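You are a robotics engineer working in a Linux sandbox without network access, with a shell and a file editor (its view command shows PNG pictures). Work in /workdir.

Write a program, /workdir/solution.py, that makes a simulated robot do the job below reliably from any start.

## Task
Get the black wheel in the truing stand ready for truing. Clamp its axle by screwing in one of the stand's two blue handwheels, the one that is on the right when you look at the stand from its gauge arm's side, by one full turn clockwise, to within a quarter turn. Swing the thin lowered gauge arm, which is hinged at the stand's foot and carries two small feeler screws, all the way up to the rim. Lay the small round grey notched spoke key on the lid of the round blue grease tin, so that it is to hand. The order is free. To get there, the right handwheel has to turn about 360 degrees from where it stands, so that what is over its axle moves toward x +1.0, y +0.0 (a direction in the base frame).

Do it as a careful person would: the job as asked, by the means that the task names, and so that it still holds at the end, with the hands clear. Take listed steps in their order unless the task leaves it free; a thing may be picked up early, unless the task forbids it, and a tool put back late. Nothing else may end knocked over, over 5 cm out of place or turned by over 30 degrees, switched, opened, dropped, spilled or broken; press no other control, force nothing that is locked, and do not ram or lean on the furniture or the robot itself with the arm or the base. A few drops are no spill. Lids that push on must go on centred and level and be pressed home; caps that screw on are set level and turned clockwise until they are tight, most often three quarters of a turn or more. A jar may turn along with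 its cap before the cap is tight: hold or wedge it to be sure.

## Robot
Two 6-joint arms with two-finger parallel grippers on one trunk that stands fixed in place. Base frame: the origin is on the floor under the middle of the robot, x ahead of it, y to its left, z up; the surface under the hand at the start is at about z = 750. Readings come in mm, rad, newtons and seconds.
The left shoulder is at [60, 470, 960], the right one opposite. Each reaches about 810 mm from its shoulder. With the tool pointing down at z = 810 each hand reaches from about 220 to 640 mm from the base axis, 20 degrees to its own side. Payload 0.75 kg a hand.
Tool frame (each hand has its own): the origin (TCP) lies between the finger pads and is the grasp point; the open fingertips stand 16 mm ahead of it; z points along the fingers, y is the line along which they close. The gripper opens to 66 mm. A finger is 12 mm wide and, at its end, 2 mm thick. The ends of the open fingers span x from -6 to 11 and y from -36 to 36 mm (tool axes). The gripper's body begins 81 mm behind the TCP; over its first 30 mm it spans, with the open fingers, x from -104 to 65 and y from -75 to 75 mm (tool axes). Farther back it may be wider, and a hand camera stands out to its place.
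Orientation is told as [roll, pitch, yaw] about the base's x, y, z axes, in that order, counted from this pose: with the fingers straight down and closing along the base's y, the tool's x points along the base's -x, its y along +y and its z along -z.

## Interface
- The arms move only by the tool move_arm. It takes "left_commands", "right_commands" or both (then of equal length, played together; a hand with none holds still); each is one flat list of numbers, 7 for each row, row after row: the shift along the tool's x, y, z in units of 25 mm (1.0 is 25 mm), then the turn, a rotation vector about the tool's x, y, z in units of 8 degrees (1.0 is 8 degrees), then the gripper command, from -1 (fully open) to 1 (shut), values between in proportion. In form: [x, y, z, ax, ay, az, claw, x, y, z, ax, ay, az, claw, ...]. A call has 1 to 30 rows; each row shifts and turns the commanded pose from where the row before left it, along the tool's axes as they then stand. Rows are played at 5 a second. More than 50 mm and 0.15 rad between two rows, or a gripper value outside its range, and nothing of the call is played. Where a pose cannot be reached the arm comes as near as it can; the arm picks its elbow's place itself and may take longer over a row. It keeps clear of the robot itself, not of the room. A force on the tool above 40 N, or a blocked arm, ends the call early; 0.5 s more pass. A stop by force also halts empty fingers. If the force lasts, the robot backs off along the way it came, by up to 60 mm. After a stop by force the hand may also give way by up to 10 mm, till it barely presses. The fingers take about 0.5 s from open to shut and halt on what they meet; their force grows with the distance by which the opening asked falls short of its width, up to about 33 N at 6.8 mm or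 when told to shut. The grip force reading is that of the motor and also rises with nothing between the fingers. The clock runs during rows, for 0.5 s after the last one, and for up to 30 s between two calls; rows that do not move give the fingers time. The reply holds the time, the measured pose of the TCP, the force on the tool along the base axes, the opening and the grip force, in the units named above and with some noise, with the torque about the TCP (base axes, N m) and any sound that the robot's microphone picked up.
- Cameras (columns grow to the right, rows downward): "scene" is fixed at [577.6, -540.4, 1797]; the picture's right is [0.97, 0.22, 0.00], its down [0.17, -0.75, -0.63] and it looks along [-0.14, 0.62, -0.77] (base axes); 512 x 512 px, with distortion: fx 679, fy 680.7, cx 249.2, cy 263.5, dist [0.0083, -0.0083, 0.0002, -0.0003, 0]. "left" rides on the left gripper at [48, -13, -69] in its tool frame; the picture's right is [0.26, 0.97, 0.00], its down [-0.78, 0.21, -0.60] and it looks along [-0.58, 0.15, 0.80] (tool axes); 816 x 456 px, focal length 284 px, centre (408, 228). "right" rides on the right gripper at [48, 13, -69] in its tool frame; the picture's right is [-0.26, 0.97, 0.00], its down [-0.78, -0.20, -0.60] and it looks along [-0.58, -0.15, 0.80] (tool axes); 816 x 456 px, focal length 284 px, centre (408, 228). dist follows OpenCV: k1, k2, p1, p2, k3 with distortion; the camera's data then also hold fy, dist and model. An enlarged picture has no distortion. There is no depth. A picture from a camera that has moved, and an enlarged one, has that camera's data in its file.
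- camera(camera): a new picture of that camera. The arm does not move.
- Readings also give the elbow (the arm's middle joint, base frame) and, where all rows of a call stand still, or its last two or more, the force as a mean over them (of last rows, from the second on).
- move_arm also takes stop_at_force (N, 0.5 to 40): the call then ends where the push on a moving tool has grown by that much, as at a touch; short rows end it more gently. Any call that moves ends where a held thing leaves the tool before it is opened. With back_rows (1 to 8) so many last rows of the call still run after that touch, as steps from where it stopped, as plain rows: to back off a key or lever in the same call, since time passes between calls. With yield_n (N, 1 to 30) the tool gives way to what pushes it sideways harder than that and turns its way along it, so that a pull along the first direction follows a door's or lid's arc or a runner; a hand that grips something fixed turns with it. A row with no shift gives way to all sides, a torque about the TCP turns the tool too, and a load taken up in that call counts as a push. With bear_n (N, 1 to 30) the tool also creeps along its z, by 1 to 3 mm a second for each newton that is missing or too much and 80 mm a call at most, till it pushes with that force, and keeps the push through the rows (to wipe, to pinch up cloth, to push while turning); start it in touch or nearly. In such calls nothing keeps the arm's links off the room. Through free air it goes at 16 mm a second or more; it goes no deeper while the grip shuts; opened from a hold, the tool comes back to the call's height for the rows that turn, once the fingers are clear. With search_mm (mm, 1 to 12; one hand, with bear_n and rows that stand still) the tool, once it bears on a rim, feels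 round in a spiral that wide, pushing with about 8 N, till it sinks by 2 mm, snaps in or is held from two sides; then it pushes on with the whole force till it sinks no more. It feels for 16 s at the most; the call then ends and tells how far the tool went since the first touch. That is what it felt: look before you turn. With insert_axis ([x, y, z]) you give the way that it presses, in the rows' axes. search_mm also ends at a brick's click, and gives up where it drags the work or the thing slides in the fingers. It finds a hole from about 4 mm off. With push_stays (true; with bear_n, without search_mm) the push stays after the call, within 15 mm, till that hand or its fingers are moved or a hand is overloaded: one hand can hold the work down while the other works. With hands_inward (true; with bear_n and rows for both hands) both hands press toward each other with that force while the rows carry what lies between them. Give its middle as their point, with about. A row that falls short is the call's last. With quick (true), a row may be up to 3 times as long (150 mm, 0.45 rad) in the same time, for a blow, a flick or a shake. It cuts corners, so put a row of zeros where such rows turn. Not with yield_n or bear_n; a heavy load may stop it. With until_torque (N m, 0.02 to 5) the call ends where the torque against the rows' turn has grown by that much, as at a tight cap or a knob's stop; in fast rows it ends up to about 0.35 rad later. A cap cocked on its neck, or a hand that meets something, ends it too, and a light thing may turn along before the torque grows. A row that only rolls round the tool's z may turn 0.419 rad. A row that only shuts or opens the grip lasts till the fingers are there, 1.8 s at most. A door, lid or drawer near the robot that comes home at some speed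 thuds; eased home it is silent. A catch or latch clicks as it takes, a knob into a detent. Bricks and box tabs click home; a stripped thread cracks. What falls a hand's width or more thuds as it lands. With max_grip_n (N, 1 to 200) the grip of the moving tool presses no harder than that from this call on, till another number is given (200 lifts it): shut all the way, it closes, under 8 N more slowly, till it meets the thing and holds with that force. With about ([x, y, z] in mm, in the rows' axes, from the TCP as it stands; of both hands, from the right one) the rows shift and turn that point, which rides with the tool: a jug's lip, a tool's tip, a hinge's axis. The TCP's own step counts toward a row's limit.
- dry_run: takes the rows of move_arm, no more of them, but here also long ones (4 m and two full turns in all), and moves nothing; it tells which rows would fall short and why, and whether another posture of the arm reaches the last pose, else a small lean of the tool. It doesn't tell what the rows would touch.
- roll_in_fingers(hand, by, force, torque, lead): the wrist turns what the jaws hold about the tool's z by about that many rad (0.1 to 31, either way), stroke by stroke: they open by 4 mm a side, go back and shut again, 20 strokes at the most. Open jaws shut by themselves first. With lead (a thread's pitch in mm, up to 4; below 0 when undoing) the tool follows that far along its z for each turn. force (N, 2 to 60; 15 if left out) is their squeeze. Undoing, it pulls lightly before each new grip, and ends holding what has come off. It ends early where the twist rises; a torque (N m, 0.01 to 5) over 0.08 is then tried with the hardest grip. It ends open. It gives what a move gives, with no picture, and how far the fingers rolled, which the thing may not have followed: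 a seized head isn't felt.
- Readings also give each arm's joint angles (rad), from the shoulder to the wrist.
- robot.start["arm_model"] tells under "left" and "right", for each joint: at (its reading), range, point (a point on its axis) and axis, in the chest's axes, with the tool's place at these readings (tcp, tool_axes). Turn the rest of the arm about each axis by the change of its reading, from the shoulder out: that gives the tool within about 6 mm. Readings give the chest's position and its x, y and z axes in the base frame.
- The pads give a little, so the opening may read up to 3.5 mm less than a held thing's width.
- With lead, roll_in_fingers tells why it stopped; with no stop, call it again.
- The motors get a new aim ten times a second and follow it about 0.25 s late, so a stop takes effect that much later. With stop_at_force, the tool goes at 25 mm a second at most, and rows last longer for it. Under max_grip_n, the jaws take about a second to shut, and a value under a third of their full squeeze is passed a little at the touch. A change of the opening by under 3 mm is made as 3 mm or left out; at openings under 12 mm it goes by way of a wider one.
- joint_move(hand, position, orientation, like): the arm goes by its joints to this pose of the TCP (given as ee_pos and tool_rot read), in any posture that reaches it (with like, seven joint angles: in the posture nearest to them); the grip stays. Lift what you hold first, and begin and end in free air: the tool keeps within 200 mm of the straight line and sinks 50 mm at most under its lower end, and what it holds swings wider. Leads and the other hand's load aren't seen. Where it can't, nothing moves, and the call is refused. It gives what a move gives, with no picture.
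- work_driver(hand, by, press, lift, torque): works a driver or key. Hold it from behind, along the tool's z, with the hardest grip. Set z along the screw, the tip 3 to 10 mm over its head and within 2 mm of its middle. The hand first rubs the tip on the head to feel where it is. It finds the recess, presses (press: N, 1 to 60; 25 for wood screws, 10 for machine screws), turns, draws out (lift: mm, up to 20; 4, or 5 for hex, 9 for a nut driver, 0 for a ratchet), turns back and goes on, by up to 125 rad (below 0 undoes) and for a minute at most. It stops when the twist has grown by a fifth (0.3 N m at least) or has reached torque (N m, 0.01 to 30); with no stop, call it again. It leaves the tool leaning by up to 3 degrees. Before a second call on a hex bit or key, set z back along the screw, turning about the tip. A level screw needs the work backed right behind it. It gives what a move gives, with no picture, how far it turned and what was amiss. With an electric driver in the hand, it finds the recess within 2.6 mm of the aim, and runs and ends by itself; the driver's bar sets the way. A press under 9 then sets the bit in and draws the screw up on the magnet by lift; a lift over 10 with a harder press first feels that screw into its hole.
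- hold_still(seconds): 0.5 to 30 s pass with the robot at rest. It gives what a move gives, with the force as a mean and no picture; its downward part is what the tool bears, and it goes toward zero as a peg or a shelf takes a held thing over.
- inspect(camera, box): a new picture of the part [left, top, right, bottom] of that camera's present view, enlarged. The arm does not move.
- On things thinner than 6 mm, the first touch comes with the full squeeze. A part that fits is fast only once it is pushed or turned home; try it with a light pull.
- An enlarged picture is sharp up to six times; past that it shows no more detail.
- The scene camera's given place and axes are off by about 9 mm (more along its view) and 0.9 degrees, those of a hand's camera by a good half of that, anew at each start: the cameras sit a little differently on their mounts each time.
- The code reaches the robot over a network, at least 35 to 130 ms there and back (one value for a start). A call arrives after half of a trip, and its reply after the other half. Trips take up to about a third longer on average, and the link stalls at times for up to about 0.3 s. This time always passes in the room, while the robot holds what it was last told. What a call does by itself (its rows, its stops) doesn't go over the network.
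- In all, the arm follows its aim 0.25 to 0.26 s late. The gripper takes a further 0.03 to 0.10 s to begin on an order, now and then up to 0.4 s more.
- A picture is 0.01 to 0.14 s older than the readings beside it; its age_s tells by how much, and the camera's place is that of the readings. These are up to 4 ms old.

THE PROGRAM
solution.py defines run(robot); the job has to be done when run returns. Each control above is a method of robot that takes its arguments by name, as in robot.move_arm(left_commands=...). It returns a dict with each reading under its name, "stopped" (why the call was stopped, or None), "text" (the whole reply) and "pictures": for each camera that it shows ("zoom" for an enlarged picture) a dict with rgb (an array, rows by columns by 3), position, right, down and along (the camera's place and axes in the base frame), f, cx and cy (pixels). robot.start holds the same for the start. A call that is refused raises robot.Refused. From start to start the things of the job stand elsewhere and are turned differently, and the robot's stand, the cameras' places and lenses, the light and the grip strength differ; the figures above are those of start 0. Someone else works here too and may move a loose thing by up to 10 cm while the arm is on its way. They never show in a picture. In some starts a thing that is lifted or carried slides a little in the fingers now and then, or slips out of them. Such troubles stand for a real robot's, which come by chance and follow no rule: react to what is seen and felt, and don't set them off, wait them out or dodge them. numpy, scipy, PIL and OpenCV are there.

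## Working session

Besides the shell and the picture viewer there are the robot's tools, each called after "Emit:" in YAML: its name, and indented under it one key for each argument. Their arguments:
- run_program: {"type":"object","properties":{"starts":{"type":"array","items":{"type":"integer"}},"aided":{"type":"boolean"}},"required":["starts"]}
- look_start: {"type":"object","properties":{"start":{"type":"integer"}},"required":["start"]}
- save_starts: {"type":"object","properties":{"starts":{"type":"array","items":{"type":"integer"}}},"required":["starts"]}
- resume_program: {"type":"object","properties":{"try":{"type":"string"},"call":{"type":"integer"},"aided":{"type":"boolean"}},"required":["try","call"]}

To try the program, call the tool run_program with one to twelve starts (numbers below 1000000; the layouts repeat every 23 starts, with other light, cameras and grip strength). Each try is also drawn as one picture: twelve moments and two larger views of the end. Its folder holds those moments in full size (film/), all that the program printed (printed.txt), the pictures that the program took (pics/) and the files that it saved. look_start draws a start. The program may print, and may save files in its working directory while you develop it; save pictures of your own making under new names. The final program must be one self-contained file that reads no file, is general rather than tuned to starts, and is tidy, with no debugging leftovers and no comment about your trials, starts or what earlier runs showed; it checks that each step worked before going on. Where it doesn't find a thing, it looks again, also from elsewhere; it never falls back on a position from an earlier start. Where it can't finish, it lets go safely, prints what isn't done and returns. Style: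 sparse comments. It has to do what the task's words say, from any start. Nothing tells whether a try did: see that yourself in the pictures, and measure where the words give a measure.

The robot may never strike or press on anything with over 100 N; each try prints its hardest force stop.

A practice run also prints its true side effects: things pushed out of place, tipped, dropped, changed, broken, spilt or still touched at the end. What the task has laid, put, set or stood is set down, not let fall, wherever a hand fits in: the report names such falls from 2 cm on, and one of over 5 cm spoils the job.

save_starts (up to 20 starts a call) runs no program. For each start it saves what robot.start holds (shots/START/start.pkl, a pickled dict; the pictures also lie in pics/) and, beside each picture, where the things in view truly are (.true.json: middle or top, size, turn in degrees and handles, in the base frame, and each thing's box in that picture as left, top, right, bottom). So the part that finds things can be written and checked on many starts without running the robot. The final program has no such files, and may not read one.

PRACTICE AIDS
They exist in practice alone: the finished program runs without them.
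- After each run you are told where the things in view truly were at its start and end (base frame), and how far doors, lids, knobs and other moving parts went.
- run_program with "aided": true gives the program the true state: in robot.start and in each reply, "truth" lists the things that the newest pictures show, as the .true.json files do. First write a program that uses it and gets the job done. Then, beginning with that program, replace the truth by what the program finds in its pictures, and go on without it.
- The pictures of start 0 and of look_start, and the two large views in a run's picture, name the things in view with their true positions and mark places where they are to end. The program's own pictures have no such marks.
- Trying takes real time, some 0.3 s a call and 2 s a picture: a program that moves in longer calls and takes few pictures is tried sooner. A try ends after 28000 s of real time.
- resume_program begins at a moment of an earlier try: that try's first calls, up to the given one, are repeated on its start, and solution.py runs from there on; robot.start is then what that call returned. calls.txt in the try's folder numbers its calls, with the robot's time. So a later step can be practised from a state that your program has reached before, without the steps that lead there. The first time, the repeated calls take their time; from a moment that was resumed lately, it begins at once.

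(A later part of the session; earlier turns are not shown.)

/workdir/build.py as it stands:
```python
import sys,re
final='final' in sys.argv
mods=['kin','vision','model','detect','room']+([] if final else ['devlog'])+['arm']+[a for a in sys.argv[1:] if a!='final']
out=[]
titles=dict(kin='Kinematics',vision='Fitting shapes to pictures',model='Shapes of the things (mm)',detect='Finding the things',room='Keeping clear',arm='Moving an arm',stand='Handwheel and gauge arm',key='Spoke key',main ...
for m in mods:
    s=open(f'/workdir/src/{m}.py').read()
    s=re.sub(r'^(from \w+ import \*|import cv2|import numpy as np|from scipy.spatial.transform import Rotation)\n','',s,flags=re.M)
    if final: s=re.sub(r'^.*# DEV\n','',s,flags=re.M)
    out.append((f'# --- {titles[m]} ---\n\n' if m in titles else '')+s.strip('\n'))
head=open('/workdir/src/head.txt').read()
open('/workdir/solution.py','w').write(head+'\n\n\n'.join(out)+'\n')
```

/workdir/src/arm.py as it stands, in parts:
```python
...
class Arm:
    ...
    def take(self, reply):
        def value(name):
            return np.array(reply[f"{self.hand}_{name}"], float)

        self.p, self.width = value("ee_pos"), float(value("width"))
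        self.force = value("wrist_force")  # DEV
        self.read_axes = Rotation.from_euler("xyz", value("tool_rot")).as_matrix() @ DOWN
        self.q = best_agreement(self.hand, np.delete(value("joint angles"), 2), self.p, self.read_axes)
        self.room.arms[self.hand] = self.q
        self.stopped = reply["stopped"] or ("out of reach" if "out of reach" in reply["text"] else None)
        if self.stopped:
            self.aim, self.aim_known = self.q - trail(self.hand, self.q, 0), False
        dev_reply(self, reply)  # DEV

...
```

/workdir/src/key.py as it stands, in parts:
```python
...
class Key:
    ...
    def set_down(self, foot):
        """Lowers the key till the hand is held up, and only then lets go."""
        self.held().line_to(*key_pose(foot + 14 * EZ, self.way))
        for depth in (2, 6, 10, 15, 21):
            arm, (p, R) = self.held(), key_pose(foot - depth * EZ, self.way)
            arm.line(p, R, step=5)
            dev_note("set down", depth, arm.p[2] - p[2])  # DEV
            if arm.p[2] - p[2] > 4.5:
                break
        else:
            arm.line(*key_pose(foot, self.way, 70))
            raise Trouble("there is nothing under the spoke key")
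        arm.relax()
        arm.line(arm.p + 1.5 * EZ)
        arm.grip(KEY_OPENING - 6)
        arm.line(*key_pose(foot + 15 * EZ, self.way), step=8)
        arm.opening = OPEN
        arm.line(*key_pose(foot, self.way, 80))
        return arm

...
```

Emit:
run_program:
  starts: [101,97,118,122]

```text
start 101: the program ran to its end; ended at 319 s after 157 calls; force stops 0; side effects: none; picture: runs/032_start101/film.png
truly, at the start (base frame, mm): right handwheel middle [606.0, -183.0, 1092.0], turned to -360.0 degrees (shut 2160.0, open -3240.0); gauge arm middle [462.0, -24.0, 856.0], turned to 30.2 degrees (shut 0.0, open 32.0); round spoke key middle [386.0, 96.0, 753.0], turned -4.0 degrees; blue grease tin middle [289.0, 275.0, 786.0], turned 151.0 degrees
truly, at the end (base frame, mm): right handwheel middle [614.0, -180.0, 1092.0], turned to -3.2 degrees (shut 2160.0, open -3240.0); gauge arm middle [492.0, -29.0, 919.0], turned to -0.9 degrees (shut 0.0, open 32.0); round spoke key middle [290.0, 281.0, 825.0], turned 41.0 degrees; blue grease tin middle [289.0, 275.0, 786.0], turned 151.0 degrees; right feeler screw middle [424.0, -91.0, 1025.0], turned to -0.0 degrees (shut 2160.0, open -1440.0); spoke nipple middle [423.0, -47.0, 1146.0], turned to -20.0 degrees (shut 720.0, open -900.0); spoke nipple middle [438.0, -51.0, 1186.0], turned to -270.0 degrees (shut 720.0, open -900.0); spoke nipple middle [417.0, -48.0, 1103.0], turned to -75.0 degrees (shut 720.0, open -900.0)
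truly, parts that move: right handwheel turns from 2160 (shut) to -3240 (open) degrees: -360 at the start, -360 to -3.2 on the way, -3.2 at the end; gauge arm turns from 0 (shut) to 32 (open) degrees: 30.2 at the start, -0.9 to 31.8 on the way, -0.9 at the end; right axle cup slides from 12 (shut) to -18 (open) mm: -2 at the start, -2 to -0 on the way, -0 at the end; hub flanges turns from 0 (shut) to 4 (open) degrees: -0.2 at the start, -0.2 to -0.2 on the way, -0.2 at the end; spare bronze wheel axle turns from 0 (shut) to 360 (open) degrees: 0.1 at the start, 0.1 to 0.1 on the way, 0.1 at the end; wheel hub turns from 0 (shut) to 4 (open) degrees: -0.2 at the start, -0.2 to -0.2 on the way, -0.2 at the end; wheel hub turns from 0 (shut) to 4 (open) degrees: 0.4 at the start, 0.4 to 0.4 on the way, 0.4 at the end; black bicycle wheel axle turns from 0 (shut) to 360 (open) degrees: 0.8 at the start, 0.6 to 0.8 on the way, 0.7 at the end
Done: the axle is clamped, the gauge arm is up and the spoke key lies on the tin.

start 97: the program ran to its end; ended at 298 s after 139 calls; force stops 0; side effects: none; picture: runs/032_start97/film.png
truly, at the start (base frame, mm): right handwheel middle [370.0, -558.0, 1092.0], turned to -360.0 degrees (shut 2160.0, open -3240.0); gauge arm middle [380.0, -343.0, 856.0], turned to 30.2 degrees (shut 0.0, open 32.0); round spoke key middle [374.0, -242.0, 753.0], turned 166.0 degrees; blue grease tin middle [511.0, -11.0, 786.0], turned -87.0 degrees; spoke nipple middle [344.0, -341.0, 1186.0], turned to -270.0 degrees (shut 720.0, open -900.0); spoke nipple middle [362.0, -357.0, 1222.0], turned to -60.0 degrees (shut 720.0, open -900.0); spoke nipple middle [336.0, -326.0, 1146.0], turned to -20.0 degrees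 (shut 720.0, open -900.0); spoke nipple middle [381.0, -382.0, 1252.0], turned to -360.0 degrees (shut 720.0, open -900.0); spoke nipple middle [331.0, -323.0, 1103.0], turned to -75.0 degrees (shut 720.0, open -900.0); spoke nipple middle [346.0, -333.0, 1018.0], turned to -40.0 degrees (shut 720.0, open -900.0); right axle cup middle [412.0, -516.0, 1095.0], slid to -2.0 (shut 12.0, open -18.0); black bicycle wheel middle [469.0, -459.0, 1098.0], turned 44.0 degrees; wheel hub middle [469.0, -459.0, 1098.0], turned to 0.4 degrees (shut 0.0, open 4.0); black bicycle wheel axle middle [469.0, -459.0, 1098.0], turned to 0.8 degrees (shut 0.0, open 360.0); hub flanges middle [469.0, -459.0, 1098.0], turned to -0.3 degrees (shut 0.0, open 4.0); left axle cup middle [525.0, -403.0, 1102.0], slid to 0.0 (shut 3.0, open -30.0)
truly, at the end (base frame, mm): right handwheel middle [374.0, -558.0, 1092.0], turned to -14.6 degrees (shut 2160.0, open -3240.0); gauge arm middle [398.0, -365.0, 918.0], turned to -0.5 degrees (shut 0.0, open 32.0); round spoke key middle [508.0, -16.0, 825.0], turned -81.0 degrees; blue grease tin middle [511.0, -11.0, 786.0], turned -87.0 degrees; spoke nipple middle [345.0, -342.0, 1187.0], turned to -270.0 degrees (shut 720.0, open -900.0); spoke nipple middle [363.0, -358.0, 1223.0], turned to -60.0 degrees (shut 720.0, open -900.0); spoke nipple middle [337.0, -328.0, 1146.0], turned to -20.0 degrees (shut 720.0, open -900.0); spoke nipple middle [382.0, -383.0, 1253.0], turned to -360.0 degrees (shut 720.0, open -900.0); spoke nipple middle [332.0, -325.0, 1103.0], turned to -75.0 degrees (shut 720.0, open -900.0); right feeler screw middle [305.0, -358.0, 1023.0], turned to -0.0 degrees (shut 2160.0, open -1440.0); spoke nipple middle [346.0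, -334.0, 1019.0], turned to -40.0 degrees (shut 720.0, open -900.0); left feeler screw middle [371.0, -291.0, 1028.0], turned to 0.0 degrees (shut 2160.0, open -1440.0); right axle cup middle [416.0, -515.0, 1095.0], slid to -0.1 (shut 12.0, open -18.0); black bicycle wheel middle [471.0, -459.0, 1098.0], turned 49.0 degrees; wheel hub middle [471.0, -459.0, 1098.0], turned to 0.4 degrees (shut 0.0, open 4.0); black bicycle wheel axle middle [471.0, -459.0, 1098.0], turned to 0.8 degrees (shut 0.0, open 360.0)
truly, parts that move: right handwheel turns from 2160 (shut) to -3240 (open) degrees: -360 at the start, -360.4 to -14.6 on the way, -14.6 at the end; gauge arm turns from 0 (shut) to 32 (open) degrees: 30.2 at the start, -0.5 to 31.4 on the way, -0.5 at the end; spoke nipple turns from 720 (shut) to -900 (open) degrees: -270 at the start, -270 to -270 on the way, -270 at the end; spoke nipple turns from 720 (shut) to -900 (open) degrees: -60 at the start, -60 to -60 on the way, -60 at the end; spoke nipple turns from 720 (shut) to -900 (open) degrees: -20 at the start, -20 to -20 on the way, -20 at the end; spoke nipple turns from 720 (shut) to -900 (open) degrees: -360 at the start, -360 to -360 on the way, -360 at the end; spoke nipple turns from 720 (shut) to -900 (open) degrees: -75 at the start, -75 to -75 on the way, -75 at the end; spoke nipple turns from 720 (shut) to -900 (open) degrees: -40 at the start, -40 to -40 on the way, -40 at the end
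Done: the axle is clamped, the gauge arm is up and the spoke key lies on the tin.

start 118: the program ran to its end; ended at 334 s after 167 calls; force stops 0; side effects: none; picture: runs/032_start118/film.png
truly, at the start (base frame, mm): right handwheel middle [656.0, -233.0, 1092.0], turned to -360.0 degrees (shut 2160.0, open -3240.0); gauge arm middle [512.0, -74.0, 856.0], turned to 30.2 degrees (shut 0.0, open 32.0); round spoke key middle [291.0, -60.0, 753.0], turned 170.0 degrees; blue grease tin middle [346.0, 164.0, 786.0], turned -23.0 degrees; right feeler screw middle [395.0, -131.0, 910.0], turned to -0.0 degrees (shut 2160.0, open -1440.0); thick timber block middle [340.0, 700.0, 795.0], turned -87.0 degrees; 20 inch knobbly tyre middle [554.0, 705.0, 876.0], turned -60.0 degrees
truly, at the end (base frame, mm): right handwheel middle [660.0, -231.0, 1092.0], turned to 4.1 degrees (shut 2160.0, open -3240.0); gauge arm middle [542.0, -79.0, 920.0], turned to -1.8 degrees (shut 0.0, open 32.0); round spoke key middle [352.0, 161.0, 825.0], turned -103.0 degrees; blue grease tin middle [346.0, 164.0, 786.0], turned -23.0 degrees; right feeler screw middle [474.0, -140.0, 1027.0], turned to -0.0 degrees (shut 2160.0, open -1440.0); thick timber block middle [340.0, 700.0, 795.0], turned -87.0 degrees
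truly, parts that move: right handwheel turns from 2160 (shut) to -3240 (open) degrees: -360 at the start, -360 to 4.1 on the way, 4.1 at the end; gauge arm turns from 0 (shut) to 32 (open) degrees: 30.2 at the start, -1.8 to 32 on the way, -1.8 at the end; right feeler screw turns from 2160 (shut) to -1440 (open) degrees: -0 at the start, -0 to -0 on the way, -0 at the end; right axle cup slides from 12 (shut) to -18 (open) mm: -2 at the start, -2 to 0 on the way, 0 at the end; wheel hub turns from 0 (shut) to 4 (open) degrees: -0.2 at the start, -0.2 to -0.2 on the way, -0.2 at the end; hub flanges turns from 0 (shut) to 4 (open) degrees: -0.2 at the start, -0.3 to -0.2 on the way, -0.2 at the end; spare bronze wheel axle turns from 0 (shut) to 360 (open) degrees: 0.1 at the start, 0 to 0.1 on the way, 0 at the end; black bicycle wheel axle turns from 0 (shut) to 360 (open) degrees: 0.8 at the start, 0.4 to 0.8 on the way, 0.6 at the end
Done: the axle is clamped, the gauge arm is up and the spoke key lies on the tin.

start 122: the program ran to its end; ended at 333 s after 168 calls; force stops 0; side effects: none; picture: runs/032_start122/film.png
truly, at the start (base frame, mm): right handwheel middle [656.0, -83.0, 1092.0], turned to -360.0 degrees (shut 2160.0, open -3240.0); gauge arm middle [512.0, 76.0, 856.0], turned to 30.2 degrees (shut 0.0, open 32.0); round spoke key middle [302.0, 87.0, 753.0], turned 87.0 degrees; blue grease tin middle [406.0, 292.0, 786.0], turned 127.0 degrees; left feeler screw middle [395.0, 113.0, 914.0], turned to 0.0 degrees (shut 2160.0, open -1440.0); left handwheel middle [656.0, 210.0, 1106.0], turned to 0.0 degrees (shut 540.0, open -5400.0)
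truly, at the end (base frame, mm): right handwheel middle [678.0, -76.0, 1092.0], turned to -9.6 degrees (shut 2160.0, open -3240.0); gauge arm middle [551.0, 70.0, 920.0], turned to -1.5 degrees (shut 0.0, open 32.0); round spoke key middle [409.0, 293.0, 825.0], turned 114.0 degrees; blue grease tin middle [406.0, 292.0, 786.0], turned 127.0 degrees; left feeler screw middle [479.0, 99.0, 1031.0], turned to 0.0 degrees (shut 2160.0, open -1440.0); left handwheel middle [658.0, 215.0, 1106.0], turned to -0.0 degrees (shut 540.0, open -5400.0)
truly, parts that move: right handwheel turns from 2160 (shut) to -3240 (open) degrees: -360 at the start, -360 to -9.5 on the way, -9.6 at the end; gauge arm turns from 0 (shut) to 32 (open) degrees: 30.2 at the start, -1.5 to 32 on the way, -1.5 at the end; left feeler screw turns from 2160 (shut) to -1440 (open) degrees: 0 at the start, 0 to 0 on the way, 0 at the end; left handwheel turns from 540 (shut) to -5400 (open) degrees: 0 at the start, 0 to 0 on the way, -0 at the end; right axle cup slides from 12 (shut) to -18 (open) mm: -2 at the start, -2 to -0.1 on the way, -0.1 at the end; hub flanges turns from 0 (shut) to 4 (open) degrees: -0.2 at the start, -0.2 to -0.2 on the way, -0.2 at the end; wheel hub turns from 0 (shut) to 4 (open) degrees: -0.2 at the start, -0.2 to -0.2 on the way, -0.2 at the end; spare bronze wheel axle turns from 0 (shut) to 360 (open) degrees: 0.1 at the start, 0.1 to 0.1 on the way, 0.1 at the end
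Done: the axle is clamped, the gauge arm is up and the spoke key lies on the tin.
```

```bash
cd /workdir; for d in runs/032_*; do echo "== $d"; grep -n -B1 -A1 "set down" $d/dev.txt | cut -c1-220; grep -c TROUBLE $d/dev.txt; done
```

```text
== runs/032_start101
323-      off [-0.4 -0.7  2.2] [ 0.  0. -0.]
324:set down 2 2.15
325-    l 290.3 [292.6 281.  837.7] lag [  4. -22. -10.   5.  29.  -0.] F [-6.  0. 37.] w 33.6  
326-      off [-0.1 -0.6  6.1] [-0.4  0.   0.2]
327:set down 6 6.05
328-    l 291.1 [292.2 280.8 837.8] lag [ 1. 17.  6.  1.  1.  4.] F [-2.  4. -1.] w 33.6  
0
== runs/032_start118
348-      off [1.5 0.6 9.1] [-0.4 -0.7  0.1]
349:set down 2 9.14
350-    l 305.2 [355.8 165.7 840.4] lag [ 0. 22.  7. -0. -2.  1.] F [ 2. -4.  1.] w 33.1  
0
== runs/032_start122
346-      off [0.1 1.1 1.4] [ 0.   0.  -0.1]
347:set down 2 1.44
348-    l 305.3 [410.4 291.9 838. ] lag [ -6. -12.  -4.   1.  14. -11.] F [ 1.  1. 18.] w 33.4  
349-      off [1.5 0.3 5. ] [-0.3 -0.4 -0.1]
350:set down 6 5.04
351-    l 306.2 [410.4 291.8 838.1] lag [ 0. 21.  6.  0.  1.  0.] F [-2.  0. -1.] w 33.4  
0
== runs/032_start97
289-      off [1.  0.4 3.3] [ 0.3 -0.2  0. ]
290:set down 2 3.34
291-    r 263.4 [508.2 -23.3 837.5] lag [ 2. -7. -8. -6.  2. -1.] F [-2.  0. 12.] w 33.6  
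292-      off [2.7 1.1 6.7] [ 0.5 -0.9  0.1]
293:set down 6 6.74
294-    r 264.1 [508.9 -23.  837.1] lag [-1. 28.  8. -1. -7. -3.] F [17. 19.  3.] w 33.6  
0
```

View /workdir/runs/032_start122/film.png

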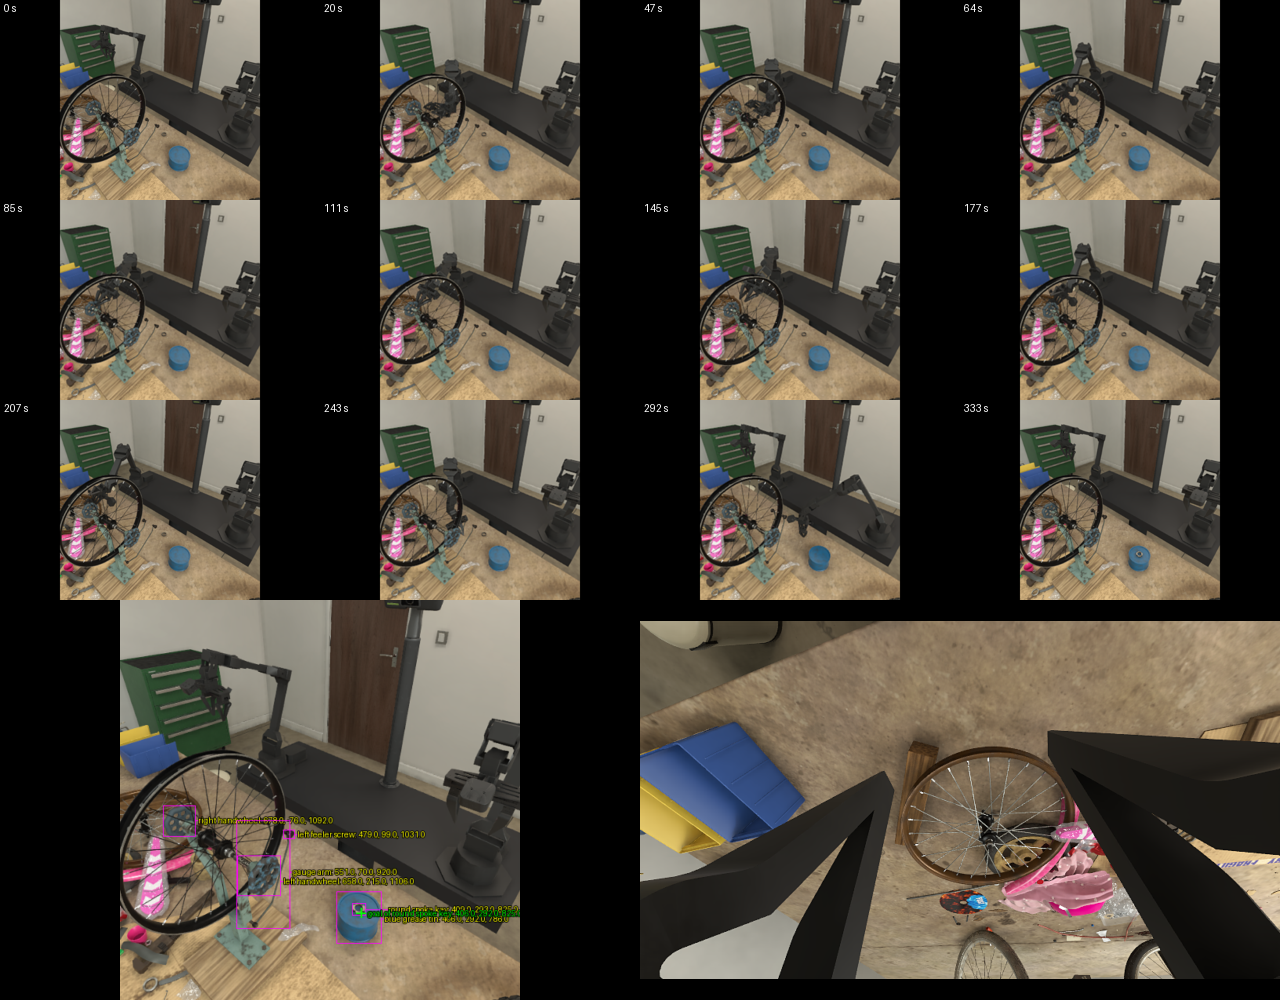

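```bash
cd /workdir; for d in runs/032_* runs/031_* runs/030_*; do echo "== $d"; grep -B4 "set down" $d/dev.txt | grep -v "off" | cut -c1-220 | sed 's/lag \[[^]]*\]//' | tr '\n' '|'; echo; done
```

```text
== runs/032_start101
    l 287.7 [290.7 281.3 852.8]  F [2. 0. 7.] w 33.6  |    l 289.2 [292.3 280.9 837.8]  F [-3. -2. 21.] w 33.6  |set down 2 2.15|    l 290.3 [292.6 281.  837.7]  F [-6.  0. 37.] w 33.6  |set down 6 6.05|
== runs/032_start118
    l 303.0 [354.7 165.6 847.1]  F [ 2. -4.  5.] w 33.1  |    l 304.4 [355.8 165.8 840.4]  F [ 2. -2. 20.] w 33.1  |set down 2 9.14|
== runs/032_start122
    l 302.8 [407.1 292.2 852.4]  F [ 3. -3.  6.] w 33.4  |    l 304.3 [409.  292.7 838.4]  F [-1. -0. 11.] w 33.4  |set down 2 1.44|    l 305.3 [410.4 291.9 838. ]  F [ 1.  1. 18.] w 33.4  |set down 6 5.04|
== runs/032_start97
    r 261.0 [505.1 -24.4 849.8]  F [-15. -17.   1.] w 33.6  |    r 262.4 [506.5 -24.  838.1]  F [ 6.  8. 10.] w 33.6  |set down 2 3.34|    r 263.4 [508.2 -23.3 837.5]  F [-2.  0. 12.] w 33.6  |set down 6 6.74|
== runs/031_start53
    l 317.9 [411.4 295.5 845.8]  F [ 2. -3.  6.] w 33.2  |    l 319.5 [415.1 294.2 838.4]  F [-1. -1. 31.] w 33.2  |set down 9 14.03|
== runs/031_start70
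    l 292.2 [270.7 267.  856.4]  F [ 0. -2.  6.] w 33.8  |    l 293.9 [271.3 266.5 839.7]  F [-2.  3. 23.] w 33.8  |set down 9 6.29|
== runs/031_start74
    r 318.1 [504.2 -24.  848.8]  F [3. 4. 4.] w 33.6  |    r 319.6 [505.6 -22.  836.8]  F [-4. -4. 11.] w 33.6  |set down 9 9.31|
== runs/031_start75
    l 282.2 [336.2 269.6 849.8]  F [ 3. -1.  6.] w 33.3  |    l 283.8 [337.2 268.5 838. ]  F [-1.  1. 36.] w 33.3  |set down 9 11.51|
== runs/031_start76
    l 288.6 [408.3 292.8 855. ]  F [ 3. -2.  6.] w 33.7  |    l 290.2 [411.  291.5 837.9]  F [ 2. -0. 20.] w 33.7  |set down 9 6.48|
== runs/031_start79
    l 333.3 [449.2 161.7 849.8]  F [ 2. -3.  5.] w 33.2  |    l 334.9 [452.1 160.  840.2]  F [ 1. -0. 18.] w 33.2  |set down 9 11.35|
== runs/031_start84
    r 317.1 [ 549.8 -103.8  856.4]  F [-15. -14.   2.] w 33.7  |    r 318.7 [ 552.9 -102.9  841.7]  F [-0.  0. 10.] w 33.7  |set down 9 7.49|
== runs/031_start99
    l 304.4 [409.8 294.1 853.3]  F [ 3. -2.  6.] w 33.5  |    l 305.9 [410.9 292.8 838.3]  F [ 4. -2. 22.] w 33.5  |set down 9 7.81|
== runs/030_start47
    l 270.1 [272.7 264.6 856.8]  F [ 1. -3.  6.] w 33.1  |    l 271.9 [272.7 265.8 838.8]  F [-1. -4. 20.] w 33.1  |set down 9 4.66|
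== runs/030_start48
    l 297.8 [395.7 365.6 849.7]  F [ 2. -2.  6.] w 33.7  |    l 299.3 [400.5 364.3 839.3]  F [-5.  3. 30.] w 33.7  |set down 9 12.58|
== runs/030_start49
    l 294.1 [352.3 161.6 843.1]  F [ 4. -2.  6.] w 33.4  |    l 295.7 [354.1 159.5 837.2]  F [ 6. -3. 31.] w 33.5  |set down 9 15.11|
== runs/030_start50
    l 310.8 [437.6 258.2 853.7]  F [ 1. -1.  6.] w 33.8  |    l 312.4 [438.5 258.4 837.7]  F [-4.  1. 22.] w 33.8  |set down 9 7.1|
== runs/030_start52
    l 253.0 [337.3 271.3 853.3]  F [ 2. -0.  6.] w 34.0  |    l 254.5 [337.6 270.9 837.8]  F [-1. -2. 32.] w 34.0  |set down 9 8.43|
== runs/030_start53
    l 375.1 [407.7 287.4 847.6]  F [4. 0. 6.] w 33.2  |    l 376.8 [411.4 285.6 838.3]  F [-7.  3. 28.] w 33.2  |set down 9 13.97|
== runs/030_start54
    l 292.5 [335.3 146.1 854.7]  F [ 2. -1.  4.] w 33.8  |    l 294.1 [335.5 146.  840.3]  F [ 2. -1. 19.] w 33.8  |set down 9 7.23|
== runs/030_start55
    l 285.9 [292.9 284.4 852.8]  F [ 0. -1.  7.] w 33.7  |    l 288.0 [293.1 282.9 837.5]  F [ 0. -0.  4.] w 33.7 stopped in row 5 (left hand): the force on the tool passed its limit at 45 N (the readings are from after the stop); the commanded pose|set down 9 8.05|
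== runs/030_start56
    l 352.2 [448.5 162.  849.8]  F [ 3. -3.  5.] w 33.5  |    l 353.8 [450.2 161.8 837.5]  F [ 2. -2. 17.] w 33.3  |set down 9 8.48|
== runs/030_start57
    l 300.9 [391.2 278.1 850.9]  F [ 3. -2.  5.] w 33.4  |    l 302.5 [391.5 278.8 835.9]  F [ 3. -7. 22.] w 33.4  |set down 9 7.47|
== runs/030_start58
    l 282.5 [392.8 370.6 858.9]  F [ 4. -3.  6.] w 33.9  |    l 284.0 [393.2 371.6 840.6]  F [ 3.  0. 16.] w 33.8  |set down 9 5.2|
== runs/030_start59
    l 262.9 [398.6 276.2 852.8]  F [ 4. -0.  6.] w 33.6  |    l 264.4 [400.6 274.  837.9]  F [ 1.  0. 20.] w 33.6  |set down 9 7.22|
```

```bash
cd /workdir; python3 - <<'E'
import re
p='src/key.py'; s=open(p).read()
s=s.replace("for depth in (2, 6, 10, 15, 21):","for depth in (-1, 2, 5, 8, 12, 16, 21):")
s=s.replace("if arm.p[2] - p[2] > 4.5:","if arm.p[2] - p[2] > 4.5 or arm.force[2] > 14:")
open(p,'w').write(s)
p='src/arm.py'; s=open(p).read()
s=s.replace('''        self.p, self.width = value("ee_pos"), float(value("width"))
        self.force = value("wrist_force")  # DEV
''','''        self.p, self.force, self.width = value("ee_pos"), value("wrist_force"), float(value("width"))
''')
open(p,'w').write(s)
E
python3 build.py stand key main; grep -n "force" solution.py | head
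```

```text
697:    dev_note("   ", arm.hand[0], r["time_s"], arm.p, "lag", np.round(lag), "F", arm.force.round(), "w", arm.width, r["stopped"] or "", [l for l in r["text"].split("\n") if ("sound" in l or "reach" in l or "heard" in l)] or "")
699:        _pickle.dump((arm.hand, r["time_s"], arm.aim, arm.q, arm.force, r[arm.hand + "_ft_torque"], getattr(arm, "dev_side", None), arm.width, arm.aim_known), _LOG); _LOG.flush()
782:        self.p, self.force, self.width = value("ee_pos"), value("wrist_force"), float(value("width"))
879:        """Goes through poses that lie close together, a row each, pushing with the given forces."""
1514:            if arm.p[2] - p[2] > 4.5 or arm.force[2] > 14:
```

Emit:
run_program:
  starts: [124,110,141]

```text
start 124: the program ran to its end; ended at 305 s after 152 calls; force stops 0; side effects: none; picture: runs/033_start124/film.png
truly, at the start (base frame, mm): right handwheel middle [606.0, -183.0, 1092.0], turned to -360.0 degrees (shut 2160.0, open -3240.0); gauge arm middle [462.0, -24.0, 856.0], turned to 30.2 degrees (shut 0.0, open 32.0); round spoke key middle [386.0, 96.0, 753.0], turned -4.0 degrees; blue grease tin middle [289.0, 275.0, 786.0], turned 151.0 degrees
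truly, at the end (base frame, mm): right handwheel middle [608.0, -181.0, 1092.0], turned to 0.7 degrees (shut 2160.0, open -3240.0); gauge arm middle [489.0, -28.0, 919.0], turned to -1.0 degrees (shut 0.0, open 32.0); round spoke key middle [296.0, 281.0, 825.0], turned 41.0 degrees; blue grease tin middle [289.0, 275.0, 786.0], turned 151.0 degrees; right feeler screw middle [419.0, -88.0, 1025.0], turned to -0.0 degrees (shut 2160.0, open -1440.0); spoke nipple middle [420.0, -44.0, 1148.0], turned to -20.0 degrees (shut 720.0, open -900.0); spoke nipple middle [435.0, -49.0, 1188.0], turned to -270.0 degrees (shut 720.0, open -900.0); spoke nipple middle [413.0, -46.0, 1105.0], turned to -75.0 degrees (shut 720.0, open -900.0)
truly, parts that move: right handwheel turns from 2160 (shut) to -3240 (open) degrees: -360 at the start, -360 to 0.7 on the way, 0.7 at the end; gauge arm turns from 0 (shut) to 32 (open) degrees: 30.2 at the start, -1 to 31.8 on the way, -1 at the end; right axle cup slides from 12 (shut) to -18 (open) mm: -2 at the start, -2 to 0 on the way, 0 at the end; black bicycle wheel axle turns from 0 (shut) to 360 (open) degrees: 0.8 at the start, 0.7 to 1.1 on the way, 1.1 at the end; wheel hub turns from 0 (shut) to 4 (open) degrees: 0.4 at the start, 0.4 to 0.4 on the way, 0.4 at the end; hub flanges turns from 0 (shut) to 4 (open) degrees: -0.3 at the start, -0.3 to -0.3 on the way, -0.3 at the end; spare bronze wheel axle turns from 0 (shut) to 360 (open) degrees: 0.1 at the start, 0.1 to 0.1 on the way, 0.1 at the end; wheel hub turns from 0 (shut) to 4 (open) degrees: -0.2 at the start, -0.2 to -0.2 on the way, -0.2 at the end
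Done: the axle is clamped, the gauge arm is up and the spoke key lies on the tin.

start 110: the program ran to its end; ended at 342 s after 165 calls; force stops 0; side effects: none; picture: runs/033_start110/film.png
truly, at the start (base frame, mm): right handwheel middle [406.0, -523.0, 1092.0], turned to -360.0 degrees (shut 2160.0, open -3240.0); gauge arm middle [416.0, -308.0, 856.0], turned to 30.2 degrees (shut 0.0, open 32.0); round spoke key middle [319.0, -176.0, 753.0], turned 15.0 degrees; blue grease tin middle [532.0, -28.0, 786.0], turned 76.0 degrees; thick cardboard core middle [275.0, -572.0, 787.0], turned -135.0 degrees; spoke nipple middle [157.0, -651.0, 805.0], turned to 0.0 degrees (shut 720.0, open -900.0); right feeler screw middle [293.0, -266.0, 910.0], turned to -0.0 degrees (shut 2160.0, open -1440.0); spoke nipple middle [196.0, -670.0, 809.0], turned to 0.0 degrees (shut 720.0, open -900.0); spoke nipple middle [229.0, -697.0, 807.0], turned to 0.0 degrees (shut 720.0, open -900.0); spoke nipple middle [420.0, -332.0, 950.0], turned to -190.0 degrees (shut 720.0, open -900.0); black seat pin middle [318.0, -655.0, 760.0], turned 91.0 degrees; spoke nipple middle [448.0, -355.0, 926.0], turned to -55.0 degrees (shut 720.0, open -900.0); spoke nipple middle [256.0, -731.0, 813.0], turned to 0.0 degrees (shut 720.0, open -900.0); spoke nipple middle [475.0, -385.0, 911.0], turned to -30.0 degrees (shut 720.0, open -900.0); wrapped pink chain guard middle [333.0, -708.0, 813.0], turned -170.0 degrees; right axle cup middle [448.0, -480.0, 1095.0], slid to -2.0 (shut 12.0, open -18.0)
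truly, at the end (base frame, mm): right handwheel middle [406.0, -521.0, 1092.0], turned to -3.3 degrees (shut 2160.0, open -3240.0); gauge arm middle [432.0, -329.0, 919.0], turned to -0.9 degrees (shut 0.0, open 32.0); round spoke key middle [535.0, -26.0, 825.0], turned 103.0 degrees; blue grease tin middle [532.0, -28.0, 786.0], turned 76.0 degrees; right axle cup middle [448.0, -479.0, 1095.0], slid to -0.0 (shut 12.0, open -18.0); black bicycle wheel middle [503.0, -423.0, 1098.0], turned 36.0 degrees; wheel hub middle [503.0, -423.0, 1098.0], turned to 0.4 degrees (shut 0.0, open 4.0); hub flanges middle [503.0, -423.0, 1098.0], turned to -0.3 degrees (shut 0.0, open 4.0); black bicycle wheel axle middle [503.0, -423.0, 1098.0], turned to 0.3 degrees (shut 0.0, open 360.0); right feeler screw middle [340.0, -321.0, 1024.0], turned to -0.0 degrees (shut 2160.0, open -1440.0); spoke nipple middle [196.0, -670.0, 809.0], turned to 0.0 degrees (shut 720.0, open -900.0); spoke nipple middle [229.0, -697.0, 807.0], turned to 0.0 degrees (shut 720.0, open -900.0); thick cardboard core middle [275.0, -572.0, 787.0], turned -135.0 degrees; wrapped pink chain guard middle [333.0, -708.0, 813.0], turned -170.0 degrees; left axle cup middle [559.0, -368.0, 1102.0], slid to 0.0 (shut 3.0, open -30.0); spoke nipple middle [638.0, -562.0, 1094.0], turned to -65.0 degrees (shut 720.0, open -900.0)
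truly, parts that move: right handwheel turns from 2160 (shut) to -3240 (open) degrees: -360 at the start, -360.1 to -3.3 on the way, -3.3 at the end; gauge arm turns from 0 (shut) to 32 (open) degrees: 30.2 at the start, -0.9 to 31.6 on the way, -0.9 at the end; spoke nipple turns from 720 (shut) to -900 (open) degrees: 0 at the start, 0 to 0 on the way, 0 at the end; right feeler screw turns from 2160 (shut) to -1440 (open) degrees: -0 at the start, -0 to -0 on the way, -0 at the end; spoke nipple turns from 720 (shut) to -900 (open) degrees: 0 at the start, 0 to 0 on the way, 0 at the end; spoke nipple turns from 720 (shut) to -900 (open) degrees: 0 at the start, 0 to 0 on the way, 0 at the end; spoke nipple turns from 720 (shut) to -900 (open) degrees: -190 at the start, -190 to -190 on the way, -190 at the end; spoke nipple turns from 720 (shut) to -900 (open) degrees: -55 at the start, -55 to -55 on the way, -55 at the end
Done: the axle is clamped, the gauge arm is up and the spoke key lies on the tin.

start 141: the program ran to its end; ended at 337 s after 173 calls; force stops 0; side effects: none; picture: runs/033_start141/film.png
truly, at the start (base frame, mm): right handwheel middle [656.0, -233.0, 1092.0], turned to -360.0 degrees (shut 2160.0, open -3240.0); gauge arm middle [512.0, -74.0, 856.0], turned to 30.2 degrees (shut 0.0, open 32.0); round spoke key middle [291.0, -60.0, 753.0], turned 170.0 degrees; blue grease tin middle [346.0, 164.0, 786.0], turned -23.0 degrees; right feeler screw middle [395.0, -131.0, 910.0], turned to -0.0 degrees (shut 2160.0, open -1440.0); thick timber block middle [340.0, 700.0, 795.0], turned -87.0 degrees; 20 inch knobbly tyre middle [554.0, 705.0, 876.0], turned -60.0 degrees
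truly, at the end (base frame, mm): right handwheel middle [653.0, -234.0, 1092.0], turned to -1.4 degrees (shut 2160.0, open -3240.0); gauge arm middle [537.0, -78.0, 919.0], turned to -1.1 degrees (shut 0.0, open 32.0); round spoke key middle [346.0, 167.0, 825.0], turned -100.0 degrees; blue grease tin middle [346.0, 164.0, 786.0], turned -23.0 degrees; right feeler screw middle [466.0, -137.0, 1025.0], turned to -0.0 degrees (shut 2160.0, open -1440.0); thick timber block middle [340.0, 700.0, 795.0], turned -87.0 degrees
truly, parts that move: right handwheel turns from 2160 (shut) to -3240 (open) degrees: -360 at the start, -360 to -1.4 on the way, -1.4 at the end; gauge arm turns from 0 (shut) to 32 (open) degrees: 30.2 at the start, -1.1 to 32 on the way, -1.1 at the end; right feeler screw turns from 2160 (shut) to -1440 (open) degrees: -0 at the start, -0 to -0 on the way, -0 at the end; right axle cup slides from 12 (shut) to -18 (open) mm: -2 at the start, -2 to -0 on the way, -0 at the end; wheel hub turns from 0 (shut) to 4 (open) degrees: -0.2 at the start, -0.2 to 0.4 on the way, -0.2 at the end; hub flanges turns from 0 (shut) to 4 (open) degrees: -0.2 at the start, -0.2 to -0.2 on the way, -0.2 at the end; spare bronze wheel axle turns from 0 (shut) to 360 (open) degrees: 0.1 at the start, 0.1 to 0.1 on the way, 0.1 at the end; hub flanges turns from 0 (shut) to 4 (open) degrees: -0.3 at the start, -0.3 to -0.3 on the way, -0.3 at the end
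Done: the axle is clamped, the gauge arm is up and the spoke key lies on the tin.
```

```bash
cd /workdir; for d in runs/033_*; do echo "== $d"; grep -B2 "set down" $d/dev.txt | grep -v "off" | cut -c1-220 | sed 's/lag \[[^]]*\]//' | tr '\n' '|'; echo; grep -c TROUBLE $d/dev.txt; done; python3 build.py stand key main final && python3 lint.py; wc solution.py; grep -n "DEV\|dev_\|open(\|pickle\|truth" solution.py; awk 'length>120' solution.py
```

```text
== runs/033_start110
    r 306.9 [526.9 -26.  842.9]  F [-20. -20.   6.] w 33.8  |set down -1 -0.22|    r 307.8 [527.7 -25.1 842.7]  F [-10. -10.   9.] w 33.8  |set down 2 2.58|    r 308.7 [530.4 -22.7 842.7]  F [ 5.  7. 14.] w 33.8  |set down 5 5.58|
0
== runs/033_start124
    l 280.9 [298.2 282.7 837.8]  F [-4.  5. 20.] w 33.5  |set down -1 5.31|
0
== runs/033_start141
    l 308.4 [349.1 168.5 841.2]  F [ 5. -5. 10.] w 33.6  |set down -1 -0.77|    l 309.2 [349.2 168.1 840.5]  F [ 5. -5. 14.] w 33.6  |set down 2 1.53|
0
undefined set()
long lines []
dev words []
comments ['# --- Kinematics ---', '# --- Fitting shapes to pictures ---', '# --- Shapes of the things (mm) ---', "# The stand's axes start at the wheel's middle: x away from the gauge arm, y along the axle to the left.", '# --- Finding the things ---', '# --- Keeping clear ---', '# Straight over the shoulder the wrist cannot be led by rows.', '# --- Moving an arm ---', '# --- Handwheel and gauge arm ---', '# The lobes look alike, so the strokes stay short till the gain is known.', '# --- Spoke key ---', '# --- The job ---']
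 1563  9051 69369 solution.py
```

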